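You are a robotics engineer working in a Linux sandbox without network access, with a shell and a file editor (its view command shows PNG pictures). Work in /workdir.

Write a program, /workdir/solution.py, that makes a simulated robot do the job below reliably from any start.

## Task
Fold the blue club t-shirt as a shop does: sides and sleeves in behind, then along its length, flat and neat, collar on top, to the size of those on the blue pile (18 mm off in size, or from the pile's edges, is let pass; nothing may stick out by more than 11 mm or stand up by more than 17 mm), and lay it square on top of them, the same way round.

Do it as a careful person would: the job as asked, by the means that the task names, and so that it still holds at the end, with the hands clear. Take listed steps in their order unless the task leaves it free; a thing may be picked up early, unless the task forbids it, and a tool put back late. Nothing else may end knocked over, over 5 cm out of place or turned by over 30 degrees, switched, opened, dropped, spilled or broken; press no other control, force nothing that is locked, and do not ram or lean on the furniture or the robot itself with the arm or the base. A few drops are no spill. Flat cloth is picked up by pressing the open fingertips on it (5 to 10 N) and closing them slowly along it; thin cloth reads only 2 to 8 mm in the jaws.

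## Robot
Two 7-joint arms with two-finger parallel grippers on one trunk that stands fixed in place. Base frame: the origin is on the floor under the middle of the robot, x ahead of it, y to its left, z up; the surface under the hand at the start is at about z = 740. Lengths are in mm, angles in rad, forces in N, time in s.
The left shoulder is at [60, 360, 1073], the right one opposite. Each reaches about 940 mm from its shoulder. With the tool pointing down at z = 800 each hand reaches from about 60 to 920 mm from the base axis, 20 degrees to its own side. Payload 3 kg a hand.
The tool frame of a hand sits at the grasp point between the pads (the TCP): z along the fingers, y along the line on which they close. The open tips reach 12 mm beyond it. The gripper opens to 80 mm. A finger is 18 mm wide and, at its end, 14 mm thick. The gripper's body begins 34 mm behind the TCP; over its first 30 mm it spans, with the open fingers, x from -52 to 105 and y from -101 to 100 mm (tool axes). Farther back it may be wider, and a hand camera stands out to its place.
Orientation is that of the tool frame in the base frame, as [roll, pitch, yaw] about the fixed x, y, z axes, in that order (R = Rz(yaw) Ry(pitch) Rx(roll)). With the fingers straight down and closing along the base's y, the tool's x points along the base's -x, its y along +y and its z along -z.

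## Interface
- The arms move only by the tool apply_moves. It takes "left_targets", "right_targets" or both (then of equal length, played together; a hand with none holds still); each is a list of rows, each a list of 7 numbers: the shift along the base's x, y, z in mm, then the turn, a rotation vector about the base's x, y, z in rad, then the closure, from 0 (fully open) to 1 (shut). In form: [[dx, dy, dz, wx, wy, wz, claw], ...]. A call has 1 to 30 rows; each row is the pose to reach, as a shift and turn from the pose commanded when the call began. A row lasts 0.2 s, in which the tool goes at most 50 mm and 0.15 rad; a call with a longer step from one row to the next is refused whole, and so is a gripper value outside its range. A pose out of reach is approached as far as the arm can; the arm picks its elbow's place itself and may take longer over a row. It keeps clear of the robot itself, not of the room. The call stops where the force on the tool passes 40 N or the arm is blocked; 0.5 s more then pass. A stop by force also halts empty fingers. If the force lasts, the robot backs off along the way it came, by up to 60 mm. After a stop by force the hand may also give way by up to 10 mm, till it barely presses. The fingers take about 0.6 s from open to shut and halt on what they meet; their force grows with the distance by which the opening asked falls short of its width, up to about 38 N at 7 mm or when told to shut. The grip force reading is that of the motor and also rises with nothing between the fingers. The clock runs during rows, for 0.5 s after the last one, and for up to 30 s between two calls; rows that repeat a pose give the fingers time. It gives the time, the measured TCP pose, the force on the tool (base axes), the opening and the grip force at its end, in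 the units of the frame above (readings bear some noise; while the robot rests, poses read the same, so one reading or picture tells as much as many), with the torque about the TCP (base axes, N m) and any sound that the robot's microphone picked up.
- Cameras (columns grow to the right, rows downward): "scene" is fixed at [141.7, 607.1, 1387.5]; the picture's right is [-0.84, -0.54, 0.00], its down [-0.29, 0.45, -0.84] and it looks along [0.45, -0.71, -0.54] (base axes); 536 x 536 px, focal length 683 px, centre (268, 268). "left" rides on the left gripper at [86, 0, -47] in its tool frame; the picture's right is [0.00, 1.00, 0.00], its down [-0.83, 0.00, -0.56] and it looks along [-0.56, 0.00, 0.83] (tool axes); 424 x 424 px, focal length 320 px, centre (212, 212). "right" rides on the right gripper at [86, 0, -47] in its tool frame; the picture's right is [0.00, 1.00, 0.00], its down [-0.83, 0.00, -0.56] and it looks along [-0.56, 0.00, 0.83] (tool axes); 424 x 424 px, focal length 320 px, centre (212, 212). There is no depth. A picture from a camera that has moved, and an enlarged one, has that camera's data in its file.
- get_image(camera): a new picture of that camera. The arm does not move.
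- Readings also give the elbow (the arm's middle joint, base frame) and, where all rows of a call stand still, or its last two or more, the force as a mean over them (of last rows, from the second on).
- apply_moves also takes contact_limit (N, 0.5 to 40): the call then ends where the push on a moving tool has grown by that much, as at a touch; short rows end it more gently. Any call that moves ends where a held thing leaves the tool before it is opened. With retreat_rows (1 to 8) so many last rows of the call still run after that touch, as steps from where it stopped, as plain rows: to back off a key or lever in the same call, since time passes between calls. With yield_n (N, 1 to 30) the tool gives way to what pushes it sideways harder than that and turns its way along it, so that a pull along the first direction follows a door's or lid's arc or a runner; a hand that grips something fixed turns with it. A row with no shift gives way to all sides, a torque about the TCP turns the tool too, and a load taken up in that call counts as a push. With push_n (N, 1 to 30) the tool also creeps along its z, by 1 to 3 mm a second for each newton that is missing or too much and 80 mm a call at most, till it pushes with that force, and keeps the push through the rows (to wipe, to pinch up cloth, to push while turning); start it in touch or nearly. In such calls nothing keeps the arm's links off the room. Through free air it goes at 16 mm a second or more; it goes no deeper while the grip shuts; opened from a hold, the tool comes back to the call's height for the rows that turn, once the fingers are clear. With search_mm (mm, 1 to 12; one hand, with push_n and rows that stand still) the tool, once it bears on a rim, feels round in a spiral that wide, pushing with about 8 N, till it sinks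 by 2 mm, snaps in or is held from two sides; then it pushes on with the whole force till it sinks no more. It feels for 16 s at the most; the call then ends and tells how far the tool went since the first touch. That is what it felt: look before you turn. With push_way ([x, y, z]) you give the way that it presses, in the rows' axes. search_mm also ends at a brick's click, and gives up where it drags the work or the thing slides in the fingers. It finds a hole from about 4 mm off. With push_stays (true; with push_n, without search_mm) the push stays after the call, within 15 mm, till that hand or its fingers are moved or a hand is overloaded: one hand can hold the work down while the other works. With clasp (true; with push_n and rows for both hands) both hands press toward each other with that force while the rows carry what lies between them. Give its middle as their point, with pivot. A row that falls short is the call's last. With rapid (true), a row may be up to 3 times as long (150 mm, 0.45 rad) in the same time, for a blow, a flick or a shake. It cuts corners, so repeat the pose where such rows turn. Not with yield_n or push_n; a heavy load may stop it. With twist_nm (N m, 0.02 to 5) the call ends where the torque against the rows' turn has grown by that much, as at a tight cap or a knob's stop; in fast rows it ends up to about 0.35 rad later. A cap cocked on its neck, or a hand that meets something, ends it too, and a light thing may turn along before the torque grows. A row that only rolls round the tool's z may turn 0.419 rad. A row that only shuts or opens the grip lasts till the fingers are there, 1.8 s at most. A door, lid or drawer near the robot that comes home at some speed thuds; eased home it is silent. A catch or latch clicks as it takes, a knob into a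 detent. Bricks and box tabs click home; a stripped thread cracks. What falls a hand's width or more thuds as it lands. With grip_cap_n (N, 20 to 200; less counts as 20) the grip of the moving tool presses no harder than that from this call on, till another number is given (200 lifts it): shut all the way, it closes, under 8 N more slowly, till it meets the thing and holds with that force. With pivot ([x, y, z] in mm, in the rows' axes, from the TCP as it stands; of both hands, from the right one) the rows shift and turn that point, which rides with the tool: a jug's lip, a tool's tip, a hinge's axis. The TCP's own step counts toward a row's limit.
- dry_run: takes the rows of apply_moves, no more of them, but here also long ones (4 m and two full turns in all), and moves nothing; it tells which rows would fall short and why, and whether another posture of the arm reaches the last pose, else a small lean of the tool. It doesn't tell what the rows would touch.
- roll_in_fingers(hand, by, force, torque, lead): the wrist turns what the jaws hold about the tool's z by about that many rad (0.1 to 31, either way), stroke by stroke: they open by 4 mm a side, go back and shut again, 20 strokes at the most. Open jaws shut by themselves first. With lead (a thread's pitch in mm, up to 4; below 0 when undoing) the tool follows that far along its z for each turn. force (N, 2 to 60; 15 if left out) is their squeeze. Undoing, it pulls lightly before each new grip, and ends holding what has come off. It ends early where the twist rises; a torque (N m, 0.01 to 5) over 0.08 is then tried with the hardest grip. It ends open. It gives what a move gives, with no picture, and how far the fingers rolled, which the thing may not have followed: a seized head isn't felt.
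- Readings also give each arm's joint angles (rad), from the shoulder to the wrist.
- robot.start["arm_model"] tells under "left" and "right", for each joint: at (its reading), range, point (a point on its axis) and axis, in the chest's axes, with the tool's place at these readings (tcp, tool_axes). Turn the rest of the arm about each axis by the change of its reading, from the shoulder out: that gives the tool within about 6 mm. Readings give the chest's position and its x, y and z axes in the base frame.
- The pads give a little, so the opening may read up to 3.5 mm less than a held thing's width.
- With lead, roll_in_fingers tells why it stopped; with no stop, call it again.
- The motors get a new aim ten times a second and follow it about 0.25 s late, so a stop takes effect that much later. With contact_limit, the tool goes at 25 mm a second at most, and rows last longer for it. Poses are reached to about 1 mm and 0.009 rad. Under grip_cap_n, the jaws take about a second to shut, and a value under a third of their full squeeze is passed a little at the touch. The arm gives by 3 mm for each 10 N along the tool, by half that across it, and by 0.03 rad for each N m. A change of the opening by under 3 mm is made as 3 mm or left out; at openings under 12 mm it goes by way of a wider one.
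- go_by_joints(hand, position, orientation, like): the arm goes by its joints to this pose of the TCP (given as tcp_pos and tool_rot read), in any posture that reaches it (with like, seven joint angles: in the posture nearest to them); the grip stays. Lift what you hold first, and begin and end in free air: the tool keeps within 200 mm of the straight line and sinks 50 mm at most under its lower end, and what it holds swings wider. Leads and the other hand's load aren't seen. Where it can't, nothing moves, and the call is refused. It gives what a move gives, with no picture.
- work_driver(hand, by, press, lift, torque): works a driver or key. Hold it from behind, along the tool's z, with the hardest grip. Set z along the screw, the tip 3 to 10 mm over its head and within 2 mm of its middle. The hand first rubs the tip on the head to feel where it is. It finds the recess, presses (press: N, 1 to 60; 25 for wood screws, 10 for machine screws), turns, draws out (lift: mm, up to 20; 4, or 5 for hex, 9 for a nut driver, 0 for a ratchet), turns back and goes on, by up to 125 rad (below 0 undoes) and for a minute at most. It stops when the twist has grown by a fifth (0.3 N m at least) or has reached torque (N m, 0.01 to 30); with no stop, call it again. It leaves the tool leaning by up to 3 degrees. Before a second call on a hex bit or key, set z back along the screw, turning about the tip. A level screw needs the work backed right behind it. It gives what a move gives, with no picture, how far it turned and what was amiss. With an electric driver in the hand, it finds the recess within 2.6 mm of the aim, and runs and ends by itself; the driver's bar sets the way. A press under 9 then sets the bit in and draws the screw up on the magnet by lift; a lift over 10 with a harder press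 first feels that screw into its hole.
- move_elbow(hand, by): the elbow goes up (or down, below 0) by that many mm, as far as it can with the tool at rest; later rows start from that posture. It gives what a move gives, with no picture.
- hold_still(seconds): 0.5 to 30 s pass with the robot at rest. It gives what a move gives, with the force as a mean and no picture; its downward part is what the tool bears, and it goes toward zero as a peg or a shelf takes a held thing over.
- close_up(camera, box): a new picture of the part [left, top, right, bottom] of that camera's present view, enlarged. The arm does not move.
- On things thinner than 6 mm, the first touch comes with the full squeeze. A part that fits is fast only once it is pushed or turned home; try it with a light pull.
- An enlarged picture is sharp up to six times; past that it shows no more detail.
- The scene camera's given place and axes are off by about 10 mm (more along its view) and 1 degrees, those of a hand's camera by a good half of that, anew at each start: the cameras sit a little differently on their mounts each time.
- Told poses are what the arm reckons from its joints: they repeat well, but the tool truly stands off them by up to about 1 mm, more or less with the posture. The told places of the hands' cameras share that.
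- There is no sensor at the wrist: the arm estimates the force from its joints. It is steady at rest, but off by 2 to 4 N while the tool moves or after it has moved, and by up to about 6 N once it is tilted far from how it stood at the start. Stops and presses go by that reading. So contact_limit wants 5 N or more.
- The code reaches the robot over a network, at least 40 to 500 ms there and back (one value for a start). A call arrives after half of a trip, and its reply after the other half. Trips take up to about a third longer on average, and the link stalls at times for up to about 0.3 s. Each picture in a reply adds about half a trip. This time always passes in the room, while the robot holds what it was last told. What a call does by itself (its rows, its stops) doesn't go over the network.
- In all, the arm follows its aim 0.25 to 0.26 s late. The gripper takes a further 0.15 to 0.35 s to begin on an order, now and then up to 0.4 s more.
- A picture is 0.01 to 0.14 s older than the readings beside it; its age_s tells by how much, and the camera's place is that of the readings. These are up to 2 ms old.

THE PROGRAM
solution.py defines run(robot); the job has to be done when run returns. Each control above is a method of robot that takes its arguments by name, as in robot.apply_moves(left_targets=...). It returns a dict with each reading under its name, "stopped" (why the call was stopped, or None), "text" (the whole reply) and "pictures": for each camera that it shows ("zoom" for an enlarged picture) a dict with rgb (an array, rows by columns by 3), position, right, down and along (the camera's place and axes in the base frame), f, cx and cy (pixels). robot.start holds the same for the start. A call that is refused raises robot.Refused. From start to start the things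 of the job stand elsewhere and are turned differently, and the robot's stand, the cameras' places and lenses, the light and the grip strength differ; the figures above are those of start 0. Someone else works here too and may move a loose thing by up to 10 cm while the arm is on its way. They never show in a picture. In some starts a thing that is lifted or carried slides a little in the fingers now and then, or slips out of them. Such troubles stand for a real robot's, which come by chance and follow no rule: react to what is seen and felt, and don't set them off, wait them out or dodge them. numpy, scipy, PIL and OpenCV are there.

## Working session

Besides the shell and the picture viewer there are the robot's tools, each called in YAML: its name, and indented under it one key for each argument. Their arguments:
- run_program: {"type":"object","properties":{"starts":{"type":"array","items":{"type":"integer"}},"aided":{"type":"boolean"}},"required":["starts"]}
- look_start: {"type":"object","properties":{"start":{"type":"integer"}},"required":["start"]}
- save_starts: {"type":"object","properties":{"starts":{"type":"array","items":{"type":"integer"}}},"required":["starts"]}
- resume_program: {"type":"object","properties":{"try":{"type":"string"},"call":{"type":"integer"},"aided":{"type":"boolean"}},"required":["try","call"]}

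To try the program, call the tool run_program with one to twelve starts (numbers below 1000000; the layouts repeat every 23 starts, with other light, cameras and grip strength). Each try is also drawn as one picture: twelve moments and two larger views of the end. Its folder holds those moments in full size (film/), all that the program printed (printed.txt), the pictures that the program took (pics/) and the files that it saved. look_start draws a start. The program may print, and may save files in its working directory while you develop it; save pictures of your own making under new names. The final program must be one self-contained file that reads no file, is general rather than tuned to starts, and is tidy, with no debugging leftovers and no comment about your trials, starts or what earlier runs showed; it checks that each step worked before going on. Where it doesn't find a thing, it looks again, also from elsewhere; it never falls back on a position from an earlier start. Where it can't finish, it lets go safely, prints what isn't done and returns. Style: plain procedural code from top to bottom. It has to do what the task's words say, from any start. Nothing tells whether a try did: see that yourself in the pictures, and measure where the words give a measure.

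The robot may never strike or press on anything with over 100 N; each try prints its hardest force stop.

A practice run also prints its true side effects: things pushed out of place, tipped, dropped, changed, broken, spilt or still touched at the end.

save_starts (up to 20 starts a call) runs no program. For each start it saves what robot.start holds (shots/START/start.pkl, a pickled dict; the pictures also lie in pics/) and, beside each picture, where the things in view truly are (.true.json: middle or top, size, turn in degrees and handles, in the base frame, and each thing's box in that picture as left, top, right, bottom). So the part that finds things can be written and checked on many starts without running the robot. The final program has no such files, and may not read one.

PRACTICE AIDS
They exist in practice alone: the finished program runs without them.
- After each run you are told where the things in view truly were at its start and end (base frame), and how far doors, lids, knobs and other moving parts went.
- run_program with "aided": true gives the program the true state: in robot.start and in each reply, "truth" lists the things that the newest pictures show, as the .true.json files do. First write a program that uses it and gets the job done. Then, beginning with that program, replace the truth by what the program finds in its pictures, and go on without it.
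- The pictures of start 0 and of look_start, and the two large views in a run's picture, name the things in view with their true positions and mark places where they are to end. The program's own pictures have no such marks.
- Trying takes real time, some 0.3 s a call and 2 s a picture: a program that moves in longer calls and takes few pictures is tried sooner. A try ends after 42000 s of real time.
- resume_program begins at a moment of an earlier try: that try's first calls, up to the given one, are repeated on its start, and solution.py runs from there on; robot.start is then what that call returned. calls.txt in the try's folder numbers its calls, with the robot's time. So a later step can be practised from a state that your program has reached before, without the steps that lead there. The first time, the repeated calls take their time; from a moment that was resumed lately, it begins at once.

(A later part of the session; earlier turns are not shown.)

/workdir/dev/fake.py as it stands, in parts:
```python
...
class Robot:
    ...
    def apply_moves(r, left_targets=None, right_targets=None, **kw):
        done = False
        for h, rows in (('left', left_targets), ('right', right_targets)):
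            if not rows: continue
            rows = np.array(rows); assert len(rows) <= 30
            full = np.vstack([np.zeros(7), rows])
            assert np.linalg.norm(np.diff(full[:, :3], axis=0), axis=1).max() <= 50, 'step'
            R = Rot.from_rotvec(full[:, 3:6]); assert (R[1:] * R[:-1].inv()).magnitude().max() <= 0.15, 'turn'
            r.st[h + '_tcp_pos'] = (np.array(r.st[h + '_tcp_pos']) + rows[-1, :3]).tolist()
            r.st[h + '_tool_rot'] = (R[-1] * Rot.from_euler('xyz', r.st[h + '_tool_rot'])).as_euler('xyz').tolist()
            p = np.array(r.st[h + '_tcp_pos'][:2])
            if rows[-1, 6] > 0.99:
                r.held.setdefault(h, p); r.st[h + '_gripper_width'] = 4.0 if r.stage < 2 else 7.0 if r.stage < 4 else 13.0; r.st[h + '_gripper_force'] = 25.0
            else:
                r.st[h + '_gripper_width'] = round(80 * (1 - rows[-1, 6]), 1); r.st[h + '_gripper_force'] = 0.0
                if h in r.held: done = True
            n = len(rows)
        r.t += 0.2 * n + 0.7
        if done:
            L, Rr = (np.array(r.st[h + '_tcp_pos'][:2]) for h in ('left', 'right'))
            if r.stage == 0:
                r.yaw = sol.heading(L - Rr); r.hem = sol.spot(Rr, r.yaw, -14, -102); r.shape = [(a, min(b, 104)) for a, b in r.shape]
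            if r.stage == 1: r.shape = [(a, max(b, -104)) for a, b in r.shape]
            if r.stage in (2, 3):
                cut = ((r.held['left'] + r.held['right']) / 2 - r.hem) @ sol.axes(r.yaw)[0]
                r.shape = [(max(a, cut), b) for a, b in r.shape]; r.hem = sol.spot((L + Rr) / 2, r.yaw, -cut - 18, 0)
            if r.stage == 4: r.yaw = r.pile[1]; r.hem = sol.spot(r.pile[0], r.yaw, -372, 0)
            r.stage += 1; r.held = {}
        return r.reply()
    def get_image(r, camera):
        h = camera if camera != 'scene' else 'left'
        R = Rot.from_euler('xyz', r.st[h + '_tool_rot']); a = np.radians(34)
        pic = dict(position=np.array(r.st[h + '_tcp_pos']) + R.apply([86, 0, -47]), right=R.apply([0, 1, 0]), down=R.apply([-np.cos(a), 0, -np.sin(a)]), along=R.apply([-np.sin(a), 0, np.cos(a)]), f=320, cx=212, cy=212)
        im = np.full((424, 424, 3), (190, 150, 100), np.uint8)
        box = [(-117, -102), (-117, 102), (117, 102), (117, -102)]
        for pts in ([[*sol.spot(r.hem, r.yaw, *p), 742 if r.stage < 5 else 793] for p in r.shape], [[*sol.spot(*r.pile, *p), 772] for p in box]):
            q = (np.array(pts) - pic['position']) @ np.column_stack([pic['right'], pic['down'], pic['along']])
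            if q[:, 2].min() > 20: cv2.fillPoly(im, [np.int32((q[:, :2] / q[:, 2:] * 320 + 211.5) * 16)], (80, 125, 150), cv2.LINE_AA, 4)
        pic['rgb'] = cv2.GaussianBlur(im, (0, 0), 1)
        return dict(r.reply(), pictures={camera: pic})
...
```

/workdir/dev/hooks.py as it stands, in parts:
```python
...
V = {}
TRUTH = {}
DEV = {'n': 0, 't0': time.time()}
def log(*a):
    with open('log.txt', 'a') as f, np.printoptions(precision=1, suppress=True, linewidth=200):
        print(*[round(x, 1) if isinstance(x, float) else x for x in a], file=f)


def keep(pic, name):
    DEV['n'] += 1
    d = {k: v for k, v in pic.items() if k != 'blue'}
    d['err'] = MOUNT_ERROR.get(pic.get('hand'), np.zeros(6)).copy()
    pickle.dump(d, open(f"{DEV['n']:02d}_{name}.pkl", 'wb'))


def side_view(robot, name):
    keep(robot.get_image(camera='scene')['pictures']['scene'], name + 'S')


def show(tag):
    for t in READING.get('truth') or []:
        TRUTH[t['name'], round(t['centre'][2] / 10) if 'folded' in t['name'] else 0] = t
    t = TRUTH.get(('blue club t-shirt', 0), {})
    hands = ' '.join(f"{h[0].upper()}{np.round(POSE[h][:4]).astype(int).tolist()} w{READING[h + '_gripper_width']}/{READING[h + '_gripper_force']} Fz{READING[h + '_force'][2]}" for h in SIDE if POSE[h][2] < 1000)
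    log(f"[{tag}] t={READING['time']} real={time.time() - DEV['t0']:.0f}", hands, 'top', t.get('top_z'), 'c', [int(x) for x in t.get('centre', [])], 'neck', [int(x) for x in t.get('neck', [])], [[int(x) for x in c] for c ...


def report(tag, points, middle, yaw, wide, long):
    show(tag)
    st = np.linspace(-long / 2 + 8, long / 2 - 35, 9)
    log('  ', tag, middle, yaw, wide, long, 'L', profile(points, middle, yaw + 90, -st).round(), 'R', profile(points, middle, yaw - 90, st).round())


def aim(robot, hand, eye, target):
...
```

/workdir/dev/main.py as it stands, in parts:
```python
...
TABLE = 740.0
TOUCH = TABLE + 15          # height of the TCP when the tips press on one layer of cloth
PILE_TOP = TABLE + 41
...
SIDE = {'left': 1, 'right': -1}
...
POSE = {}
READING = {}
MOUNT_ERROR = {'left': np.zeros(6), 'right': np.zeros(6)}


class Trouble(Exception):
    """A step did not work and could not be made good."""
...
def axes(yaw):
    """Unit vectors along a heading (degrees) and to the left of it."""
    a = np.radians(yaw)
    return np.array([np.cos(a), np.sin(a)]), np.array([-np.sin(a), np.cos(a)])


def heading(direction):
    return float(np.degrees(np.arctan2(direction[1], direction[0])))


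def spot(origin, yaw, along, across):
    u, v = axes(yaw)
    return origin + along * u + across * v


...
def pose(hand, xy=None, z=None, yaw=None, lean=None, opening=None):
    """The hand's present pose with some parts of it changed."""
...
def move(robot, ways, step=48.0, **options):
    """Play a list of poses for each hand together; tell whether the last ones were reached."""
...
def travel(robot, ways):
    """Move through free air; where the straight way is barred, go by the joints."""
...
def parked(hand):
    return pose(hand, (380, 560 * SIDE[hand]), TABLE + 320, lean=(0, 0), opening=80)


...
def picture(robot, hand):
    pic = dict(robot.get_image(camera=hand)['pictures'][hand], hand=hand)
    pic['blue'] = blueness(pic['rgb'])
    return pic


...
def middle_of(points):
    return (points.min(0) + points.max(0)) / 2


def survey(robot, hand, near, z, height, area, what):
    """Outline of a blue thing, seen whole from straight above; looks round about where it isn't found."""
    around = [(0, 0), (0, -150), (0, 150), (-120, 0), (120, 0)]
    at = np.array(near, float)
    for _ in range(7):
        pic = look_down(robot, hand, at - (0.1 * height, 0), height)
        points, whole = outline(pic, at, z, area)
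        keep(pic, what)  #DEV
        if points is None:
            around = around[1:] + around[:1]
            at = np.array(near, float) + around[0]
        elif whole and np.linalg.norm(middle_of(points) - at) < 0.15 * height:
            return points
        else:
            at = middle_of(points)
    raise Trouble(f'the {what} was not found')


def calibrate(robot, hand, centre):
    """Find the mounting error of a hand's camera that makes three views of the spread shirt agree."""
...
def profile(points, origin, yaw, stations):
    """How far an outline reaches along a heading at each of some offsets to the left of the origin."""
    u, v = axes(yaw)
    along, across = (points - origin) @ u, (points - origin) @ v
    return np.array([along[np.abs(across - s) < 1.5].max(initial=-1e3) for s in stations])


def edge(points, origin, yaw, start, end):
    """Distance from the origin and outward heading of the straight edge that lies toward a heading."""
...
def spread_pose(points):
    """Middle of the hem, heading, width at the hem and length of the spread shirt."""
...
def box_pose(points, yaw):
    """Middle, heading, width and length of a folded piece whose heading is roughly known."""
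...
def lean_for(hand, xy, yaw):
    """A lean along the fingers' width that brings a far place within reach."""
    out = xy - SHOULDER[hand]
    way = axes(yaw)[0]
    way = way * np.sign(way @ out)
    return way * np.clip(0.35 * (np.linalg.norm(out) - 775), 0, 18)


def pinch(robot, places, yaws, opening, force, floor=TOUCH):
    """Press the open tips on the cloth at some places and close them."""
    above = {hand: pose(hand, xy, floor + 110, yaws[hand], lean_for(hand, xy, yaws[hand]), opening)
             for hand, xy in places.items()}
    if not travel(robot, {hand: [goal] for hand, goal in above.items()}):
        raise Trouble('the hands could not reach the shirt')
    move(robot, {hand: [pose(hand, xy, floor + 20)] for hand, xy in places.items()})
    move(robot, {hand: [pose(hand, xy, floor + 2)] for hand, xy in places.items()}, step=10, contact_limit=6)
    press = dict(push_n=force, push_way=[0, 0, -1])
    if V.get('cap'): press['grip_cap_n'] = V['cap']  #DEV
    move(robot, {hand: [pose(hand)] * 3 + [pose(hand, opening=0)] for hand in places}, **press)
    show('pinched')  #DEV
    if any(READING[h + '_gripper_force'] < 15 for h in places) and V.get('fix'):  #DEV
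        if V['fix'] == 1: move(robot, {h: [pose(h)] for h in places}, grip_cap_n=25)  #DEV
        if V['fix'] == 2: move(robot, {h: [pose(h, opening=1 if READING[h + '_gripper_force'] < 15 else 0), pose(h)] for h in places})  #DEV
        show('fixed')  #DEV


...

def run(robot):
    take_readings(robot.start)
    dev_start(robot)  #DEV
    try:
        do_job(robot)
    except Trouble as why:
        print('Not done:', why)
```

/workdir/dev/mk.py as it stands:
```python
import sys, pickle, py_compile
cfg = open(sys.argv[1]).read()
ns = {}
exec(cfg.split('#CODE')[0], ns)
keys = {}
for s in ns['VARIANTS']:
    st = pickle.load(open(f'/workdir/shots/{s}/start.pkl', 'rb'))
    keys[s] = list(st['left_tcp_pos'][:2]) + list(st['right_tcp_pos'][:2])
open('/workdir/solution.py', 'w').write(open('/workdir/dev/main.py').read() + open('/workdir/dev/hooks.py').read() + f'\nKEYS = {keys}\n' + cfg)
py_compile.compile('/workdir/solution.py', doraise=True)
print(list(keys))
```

View /tmp/m.png

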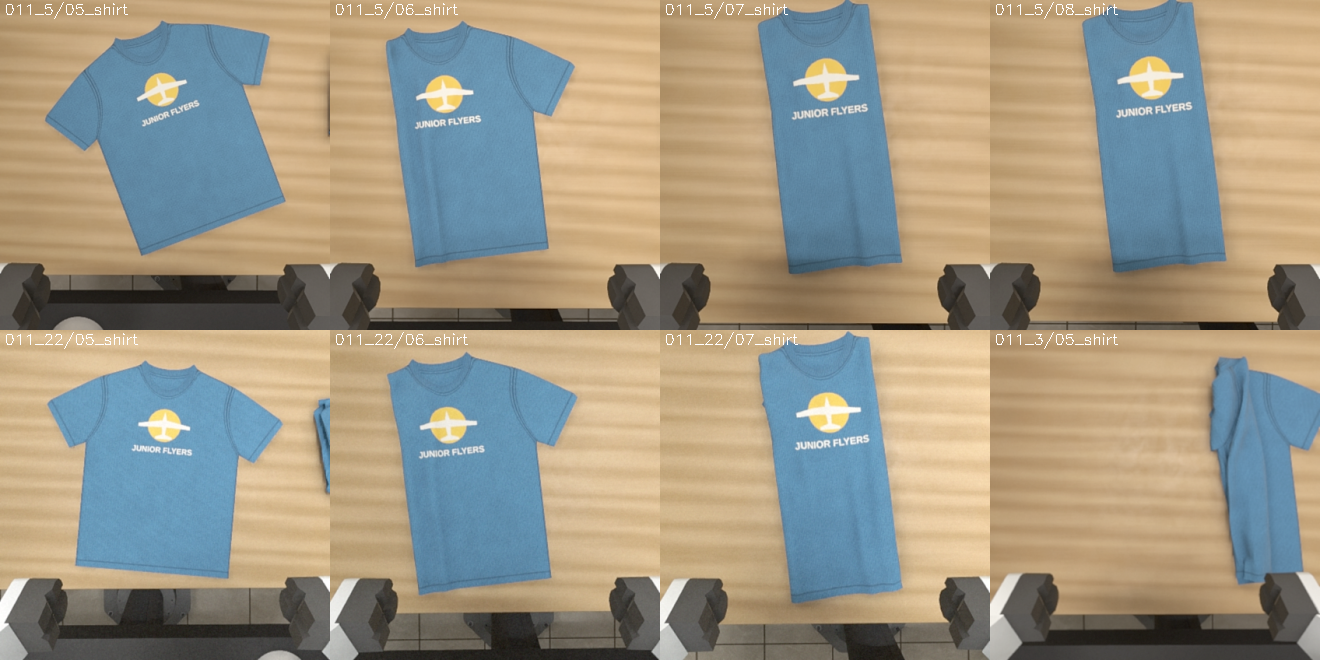

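```bash
cd /workdir/dev; python3 - <<'EOF'
s=open('main.py').read()
a=s.index('def pinch(robot'); b=s.index('def run(robot)')
new='''def pinch(robot, places, yaws, opening, force, floor=TOUCH, leans=None):
    """Press the open tips on the cloth at some places and close them."""
    above = {hand: pose(hand, xy, floor + 110, yaws[hand], leans[hand] if leans else lean_for(hand, xy, yaws[hand]), opening)
             for hand, xy in places.items()}
    if len(places) == 2:
        apart = places['left'] - places['right']
        apart *= max(0.0, 110 / np.linalg.norm(apart) - 0.5)
        ways = {hand: [goal + np.r_[SIDE[hand] * apart, np.zeros(5)], goal] for hand, goal in above.items()}
    else:
        ways = {hand: [goal] for hand, goal in above.items()}
    if not travel(robot, ways):
        raise Trouble('the hands could not reach the shirt')
    move(robot, {hand: [pose(hand, xy, floor + 20)] for hand, xy in places.items()})
    move(robot, {hand: [pose(hand, xy, floor + 2)] for hand, xy in places.items()}, step=10, contact_limit=6)
    move(robot, {hand: [pose(hand)] * 3 + [pose(hand, opening=0)] for hand in places}, push_n=force, push_way=[0, 0, -1])
    show('pinched')  #DEV
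    for _ in range(2):
        if all(READING[hand + '_gripper_force'] > 18 for hand in places):
            break
        GRIP_CAPS.reverse()
        move(robot, {hand: [pose(hand)] for hand in places}, grip_cap_n=GRIP_CAPS[0])
        show('fixed')  #DEV


def carry(robot, ways, step=25):
    """Move held cloth through lists of (place, height)."""
    return move(robot, {hand: [pose(hand, xy, z) for xy, z in way] for hand, way in ways.items()}, step=step)


def release(robot, hands, opening=22):
    move(robot, {hand: [pose(hand, opening=opening), pose(hand, z=POSE[hand][2] + 3, opening=opening)] for hand in hands})
    move(robot, {hand: [pose(hand, z=POSE[hand][2] + 40), pose(hand, z=POSE[hand][2] + 110)] for hand in hands}, step=36)
    show('released')  #DEV


def fold_side(robot, line, goal, side):
    """Lift the shirt by a fold line, let the side hang, and lay the line down at the goal with the side behind."""
    yaw = heading(line['left'] - line['right'])
    u, v = axes(yaw)
    out = side * v
    inward = np.clip(215 - min((goal[hand] - line[hand]) @ out for hand in line), 20, 175)
    turn = heading(goal['left'] - goal['right']) - yaw
    pinch(robot, line, {'left': yaw - 180, 'right': yaw}, 30, 7)
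    up, down = {}, {}
    for hand, xy in line.items():
        taut = 2 * SIDE[hand] * u
        top, end, end_yaw = xy + taut - inward * out, goal[hand] + taut, POSE[hand][3] + turn
        lean = lean_for(hand, end, end_yaw)
        up[hand] = [pose(hand, xy + taut - 0.1 * inward * out, TOUCH + 28), pose(hand, top, TOUCH + 190)]
        down[hand] = [pose(hand, top + 165 * out, TOUCH + 14), pose(hand, end, TOUCH + 6, end_yaw, lean)]
    move(robot, up, step=30)
    show('top')  #DEV
    move(robot, down, step=25)
    show('laid')  #DEV
    release(robot, line)


def laying_arc(touch, yaw, floor, drop, slide):
    """Places and heights that lay down what hangs by some drop, its ends touching first and then sliding a little."""
    way = [(touch, floor + drop + 15)]
    for angle in (10, 30, 50, 70):
        a = np.radians(angle)
        way.append((spot(touch, yaw, -drop * np.sin(a) - slide * angle / 90, 0), floor + V['bow'] * drop * np.cos(a) + 8))
    return way


def fold_length(robot, crease, yaw, length):
    """Lift the strip by its crease and lay it down again toward the robot, the lower half behind."""
    v = axes(yaw)[1]
    half = V['s'] / 2
    places = {hand: spot(crease, yaw, 0, side * half) for hand, side in SIDE.items()}
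    pinch(robot, places, {hand: yaw - 90 * side for hand, side in SIDE.items()}, V['lopen'], 9,
          leans={hand: -side * V['lam'] * v for hand, side in SIDE.items()})
    drop = length / 2 - 18
    touch = np.array([705.0, crease[1]])
    half += V['stretch'] / 2
    ways = [(crease, TOUCH + 35), (spot(crease, yaw, 30, 0), TOUCH + drop + 40), (touch, TOUCH + drop + 40)]
    carry(robot, {hand: [(xy + side * half * v, z) for xy, z in ways] for hand, side in SIDE.items()}, 30)
    show('hang'); side_view(robot, 'hang')  #DEV
    if V['roll']:  #DEV
        move(robot, {hand: [pose(hand, lean=-side * (V['lam'] + V['roll']) * v)] for hand, side in SIDE.items()})  #DEV
    ways = laying_arc(touch, yaw, TOUCH, drop, 30) + [(spot(touch, yaw, -drop - 40, 0), TOUCH + 16)]
    carry(robot, {hand: [(xy + side * half * v, z) for xy, z in ways] for hand, side in SIDE.items()})
    show('laid')  #DEV
    release(robot, places, 30)
    if V['press']:  #DEV
        c = {hand: spot(ways[-1][0], yaw, 10, side * (V['W'] / 2 - 12)) for hand, side in SIDE.items()}  #DEV
        move(robot, {hand: [pose(hand, xy, TOUCH + 70, lean=(0, 0), opening=20), pose(hand, xy, TOUCH + 18, lean=(0, 0), opening=20)] for hand, xy in c.items()})  #DEV
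        move(robot, {hand: [pose(hand)] * 4 for hand in c}, push_n=10, push_way=[0, 0, -1])  #DEV
        show('pressing')  #DEV
        move(robot, {hand: [pose(hand, z=TOUCH + 110)] for hand in c}, step=30)  #DEV
        show('pressed')  #DEV
    move(robot, {hand: [pose(hand, POSE[hand][:2] + side * 60 * v)] for hand, side in SIDE.items()})
    return spot(ways[-1][0], yaw, 105, 0)


def lay_on_pile(robot, bundle, pile):
    middle, yaw, width, long = bundle
    start = spot(middle, yaw, V['d'] - long / 2, 0)
    pinch(robot, {'right': start}, {'right': yaw + V['jaw']}, V['gopen'], V['gforce'], TOUCH + 6)
    keep(picture(robot, 'right'), 'grip')  #DEV
    drop = long - V['d'] - (V['gopen'] / 2 - 6 if V['jaw'] == 90 else 0)
    top = PILE_TOP + drop + 70
    carry(robot, {'right': [(start, TOUCH + 35), (spot(start, yaw, 0.3 * drop, 0), TOUCH + 0.7 * drop), (spot(start, yaw, 0.8 * drop, 0), top)]}, 30)
    touch = spot(pile[0], pile[1], long / 2 + 10, 0)
    move(robot, {'right': [pose('right', touch, top, pile[1] + V['jaw'])]}, step=40)
    aim(robot, 'left', [640, max(touch[1] + 520, 100), 980], [*touch, 860])  #DEV
    show('carried'); keep(picture(robot, 'left'), 'tow'); side_view(robot, 'tow')  #DEV
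    way = laying_arc(touch, pile[1], PILE_TOP + 15, drop, 10) + [(spot(touch, pile[1], -drop - 12, 0), PILE_TOP + 28)]
    carry(robot, {'right': way[:4]})
    show('lowering'); keep(picture(robot, 'left'), 'tow')  #DEV
    carry(robot, {'right': way[4:]})
    show('laid'); keep(picture(robot, 'left'), 'tow')  #DEV
    release(robot, ['right'], V['gopen'])
    keep(picture(robot, 'left'), 'tow')  #DEV


# ---------------------------------------------------------------- the job

SHIRT_AREA = (75000, 300000)
FOLDED_AREA = (25000, 90000)


def do_job(robot):
    shirt = middle_of(survey(robot, 'left', (540, 30), TABLE + 2, 600, SHIRT_AREA, 'shirt'))
    calibrate(robot, 'right', shirt)
    pile = box_pose(survey(robot, 'right', (620, -450), PILE_TOP - 9, 450, FOLDED_AREA, 'pile'), 0)
    log('pile', *pile, [(t['centre'], t['yaw'] + 90) for t in TRUTH.values() if 'folded' in t['name']])  #DEV
    calibrate(robot, 'left', shirt)
    hem, yaw, spread, length = spread_pose(survey(robot, 'left', shirt, TABLE + 2, 600, SHIRT_AREA, 'shirt'))
    log('spread', hem, yaw, spread, length)  #DEV
    show('flat')  #DEV

    width = V['W']
    marks = {'left': (length - 47, width / 2 - 2), 'right': (14, width / 2)}
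    line = {hand: spot(hem, yaw, *mark) for hand, mark in marks.items()}
    strip_yaw = 7.0
    goal_hem = np.array([np.clip(hem[0], 280, 310), 110.0])
    while True:
        goal = {hand: spot(goal_hem, strip_yaw, *mark) for hand, mark in marks.items()}
        if all(d[1] > max(40, 1.2 * abs(d[0])) for d in (goal[hand] - line[hand] for hand in line)):
            break
        goal_hem[1] += 5
    log('goal', goal_hem)  #DEV
    fold_side(robot, line, goal, 1)

    points = survey(robot, 'left', spot(goal_hem, strip_yaw, length / 2, -80), TABLE + 6, 560, SHIRT_AREA, 'shirt')
    yaw = edge(points, goal_hem, strip_yaw + 90, -length + 60, -10)[1] - 90
    hem = spot(goal_hem, yaw, -edge(points, goal_hem, yaw + 180, -90, 90)[0], 0)
    hem = spot(hem, yaw, 0, edge(points, hem, yaw + 90, -length + 60, -10)[0] - width / 2)
    log('half', hem, yaw, *edge(points, hem, yaw - 90, 20, 240), profile(points, hem, yaw + 90, -np.arange(10, 460, 40)).round())  #DEV
    line = {'left': spot(hem, yaw, length - 47, -width / 2 + 2), 'right': spot(hem, yaw, 14, -width / 2 + 2)}
    fold_side(robot, line, {hand: spot(xy, yaw, 0, -3) for hand, xy in line.items()}, -1)

    points = survey(robot, 'left', spot(hem, yaw, length / 2, 0), TABLE + 8, 540, SHIRT_AREA, 'shirt')
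    middle, yaw, wide, long = box_pose(points, yaw)
    report('strip', points, middle, yaw, wide, long)  #DEV
    log('CHECKPOINT strip', READING['time']); pickle.dump((middle, yaw, wide, long, pile, MOUNT_ERROR), open('strip.pk', 'wb'))  #DEV
    from_strip(robot, middle, yaw, long, pile)


def from_strip(robot, middle, yaw, long, pile):
    near = fold_length(robot, spot(middle, yaw, V['cr'], 0), yaw, long)
    points = survey(robot, 'left', near, TABLE + 14, 360, FOLDED_AREA, 'bundle')
    bundle = box_pose(points, yaw)
    report('bundle', points, *bundle)  #DEV
    aim(robot, 'left', [*spot(bundle[0], bundle[1], 30, 330), 900], [*bundle[0], 750]); keep(picture(robot, 'left'), 'side')  #DEV
    travel(robot, {'left': [parked('left')]})
    log('CHECKPOINT bundle', READING['time']); pickle.dump((bundle, pile, MOUNT_ERROR), open('bundle.pk', 'wb'))  #DEV
    finish(robot, bundle, pile)


def finish(robot, bundle, pile):
    lay_on_pile(robot, bundle, pile)
    points = survey(robot, 'right', pile[0], PILE_TOP + 12, 400, FOLDED_AREA, 'placed')
    report('placed', points, *box_pose(points, pile[1]))  #DEV
    log('pile now', [(t['centre'], t['yaw'] + 90) for t in TRUTH.values() if 'folded' in t['name']])  #DEV


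'''
s=s[:a]+new+s[b:]
s=s.replace("MOUNT_ERROR = {'left': np.zeros(6), 'right': np.zeros(6)}\n","MOUNT_ERROR = {'left': np.zeros(6), 'right': np.zeros(6)}\nGRIP_CAPS = [34, 36]\n")
s=s.replace("at - (0.1 * height, 0), height)","at - (0.06 * height, 0), height)")
open('main.py','w').write(s)
f=open('fake.py').read()
f=f.replace("if r.stage in (2, 3):","if r.stage == 2:").replace("if r.stage == 4: r.yaw","if r.stage == 3: r.yaw").replace("742 if r.stage < 5","742 if r.stage < 4").replace("7.0 if r.stage < 4","7.0 if r.stage < 3")
open('fake.py','w').write(f)
EOF
cat > c3.py <<'EOF'
BASE = dict(W=198, s=100, lam=10, lopen=44, stretch=2, roll=0, bow=0.95, cr=-3, press=0, d=65, jaw=90, gopen=66, gforce=10)
VARIANTS = {
    0: dict(),
    1: dict(s=120, lam=0, d=85, press=1),
    3: dict(s=140, lam=0, d=45, gopen=60),
    4: dict(W=190, s=84, lam=17, d=65, gopen=78, press=1),
    5: dict(W=190, s=100, lam=10, d=35, jaw=180, gopen=78),
    7: dict(W=204, s=108, lam=8, d=110, gopen=66, lopen=55, press=1),
    9: dict(W=190, s=120, lam=0, d=85, gopen=78, bow=0.8),
    12: dict(W=198, s=120, lam=0, roll=12, d=75, jaw=180, gopen=66, press=1),
    14: dict(W=198, s=108, lam=16, roll=-10, stretch=8, d=55, gopen=78),
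    18: dict(W=182, s=84, lam=17, d=30, gopen=50, press=1),
    19: dict(W=182, s=120, lam=0, d=65, gopen=56, bow=0.8, gforce=14),
    22: dict(W=198, s=100, lam=10, lopen=55, bow=0.8, d=100, gopen=78, gforce=14, press=1),
}
EOF
python3 mk.py c3.py; python3 fake.py 0 | cut -c1-150 | tail -32
```

```text
[0, 1, 3, 4, 5, 7, 9, 12, 14, 18, 19, 22]
{'W': 198, 's': 100, 'lam': 10, 'lopen': 44, 'stretch': 2, 'roll': 0, 'bow': 0.95, 'cr': -3, 'press': 0, 'd': 65, 'jaw': 90, 'gopen': 66, 'gforce': 10
[start] t=0.0 real=0  top None c [] neck [] []
calibrate right [ 0.   0.   0.2 -0.   0.   0.1]
pile [ 620.1 -450. ] 11.9 207.4 238.0 []
calibrate left [ 0.1 -0.  -0.1  0.   0.1  0.1]
Not done: the shirt was not found
```

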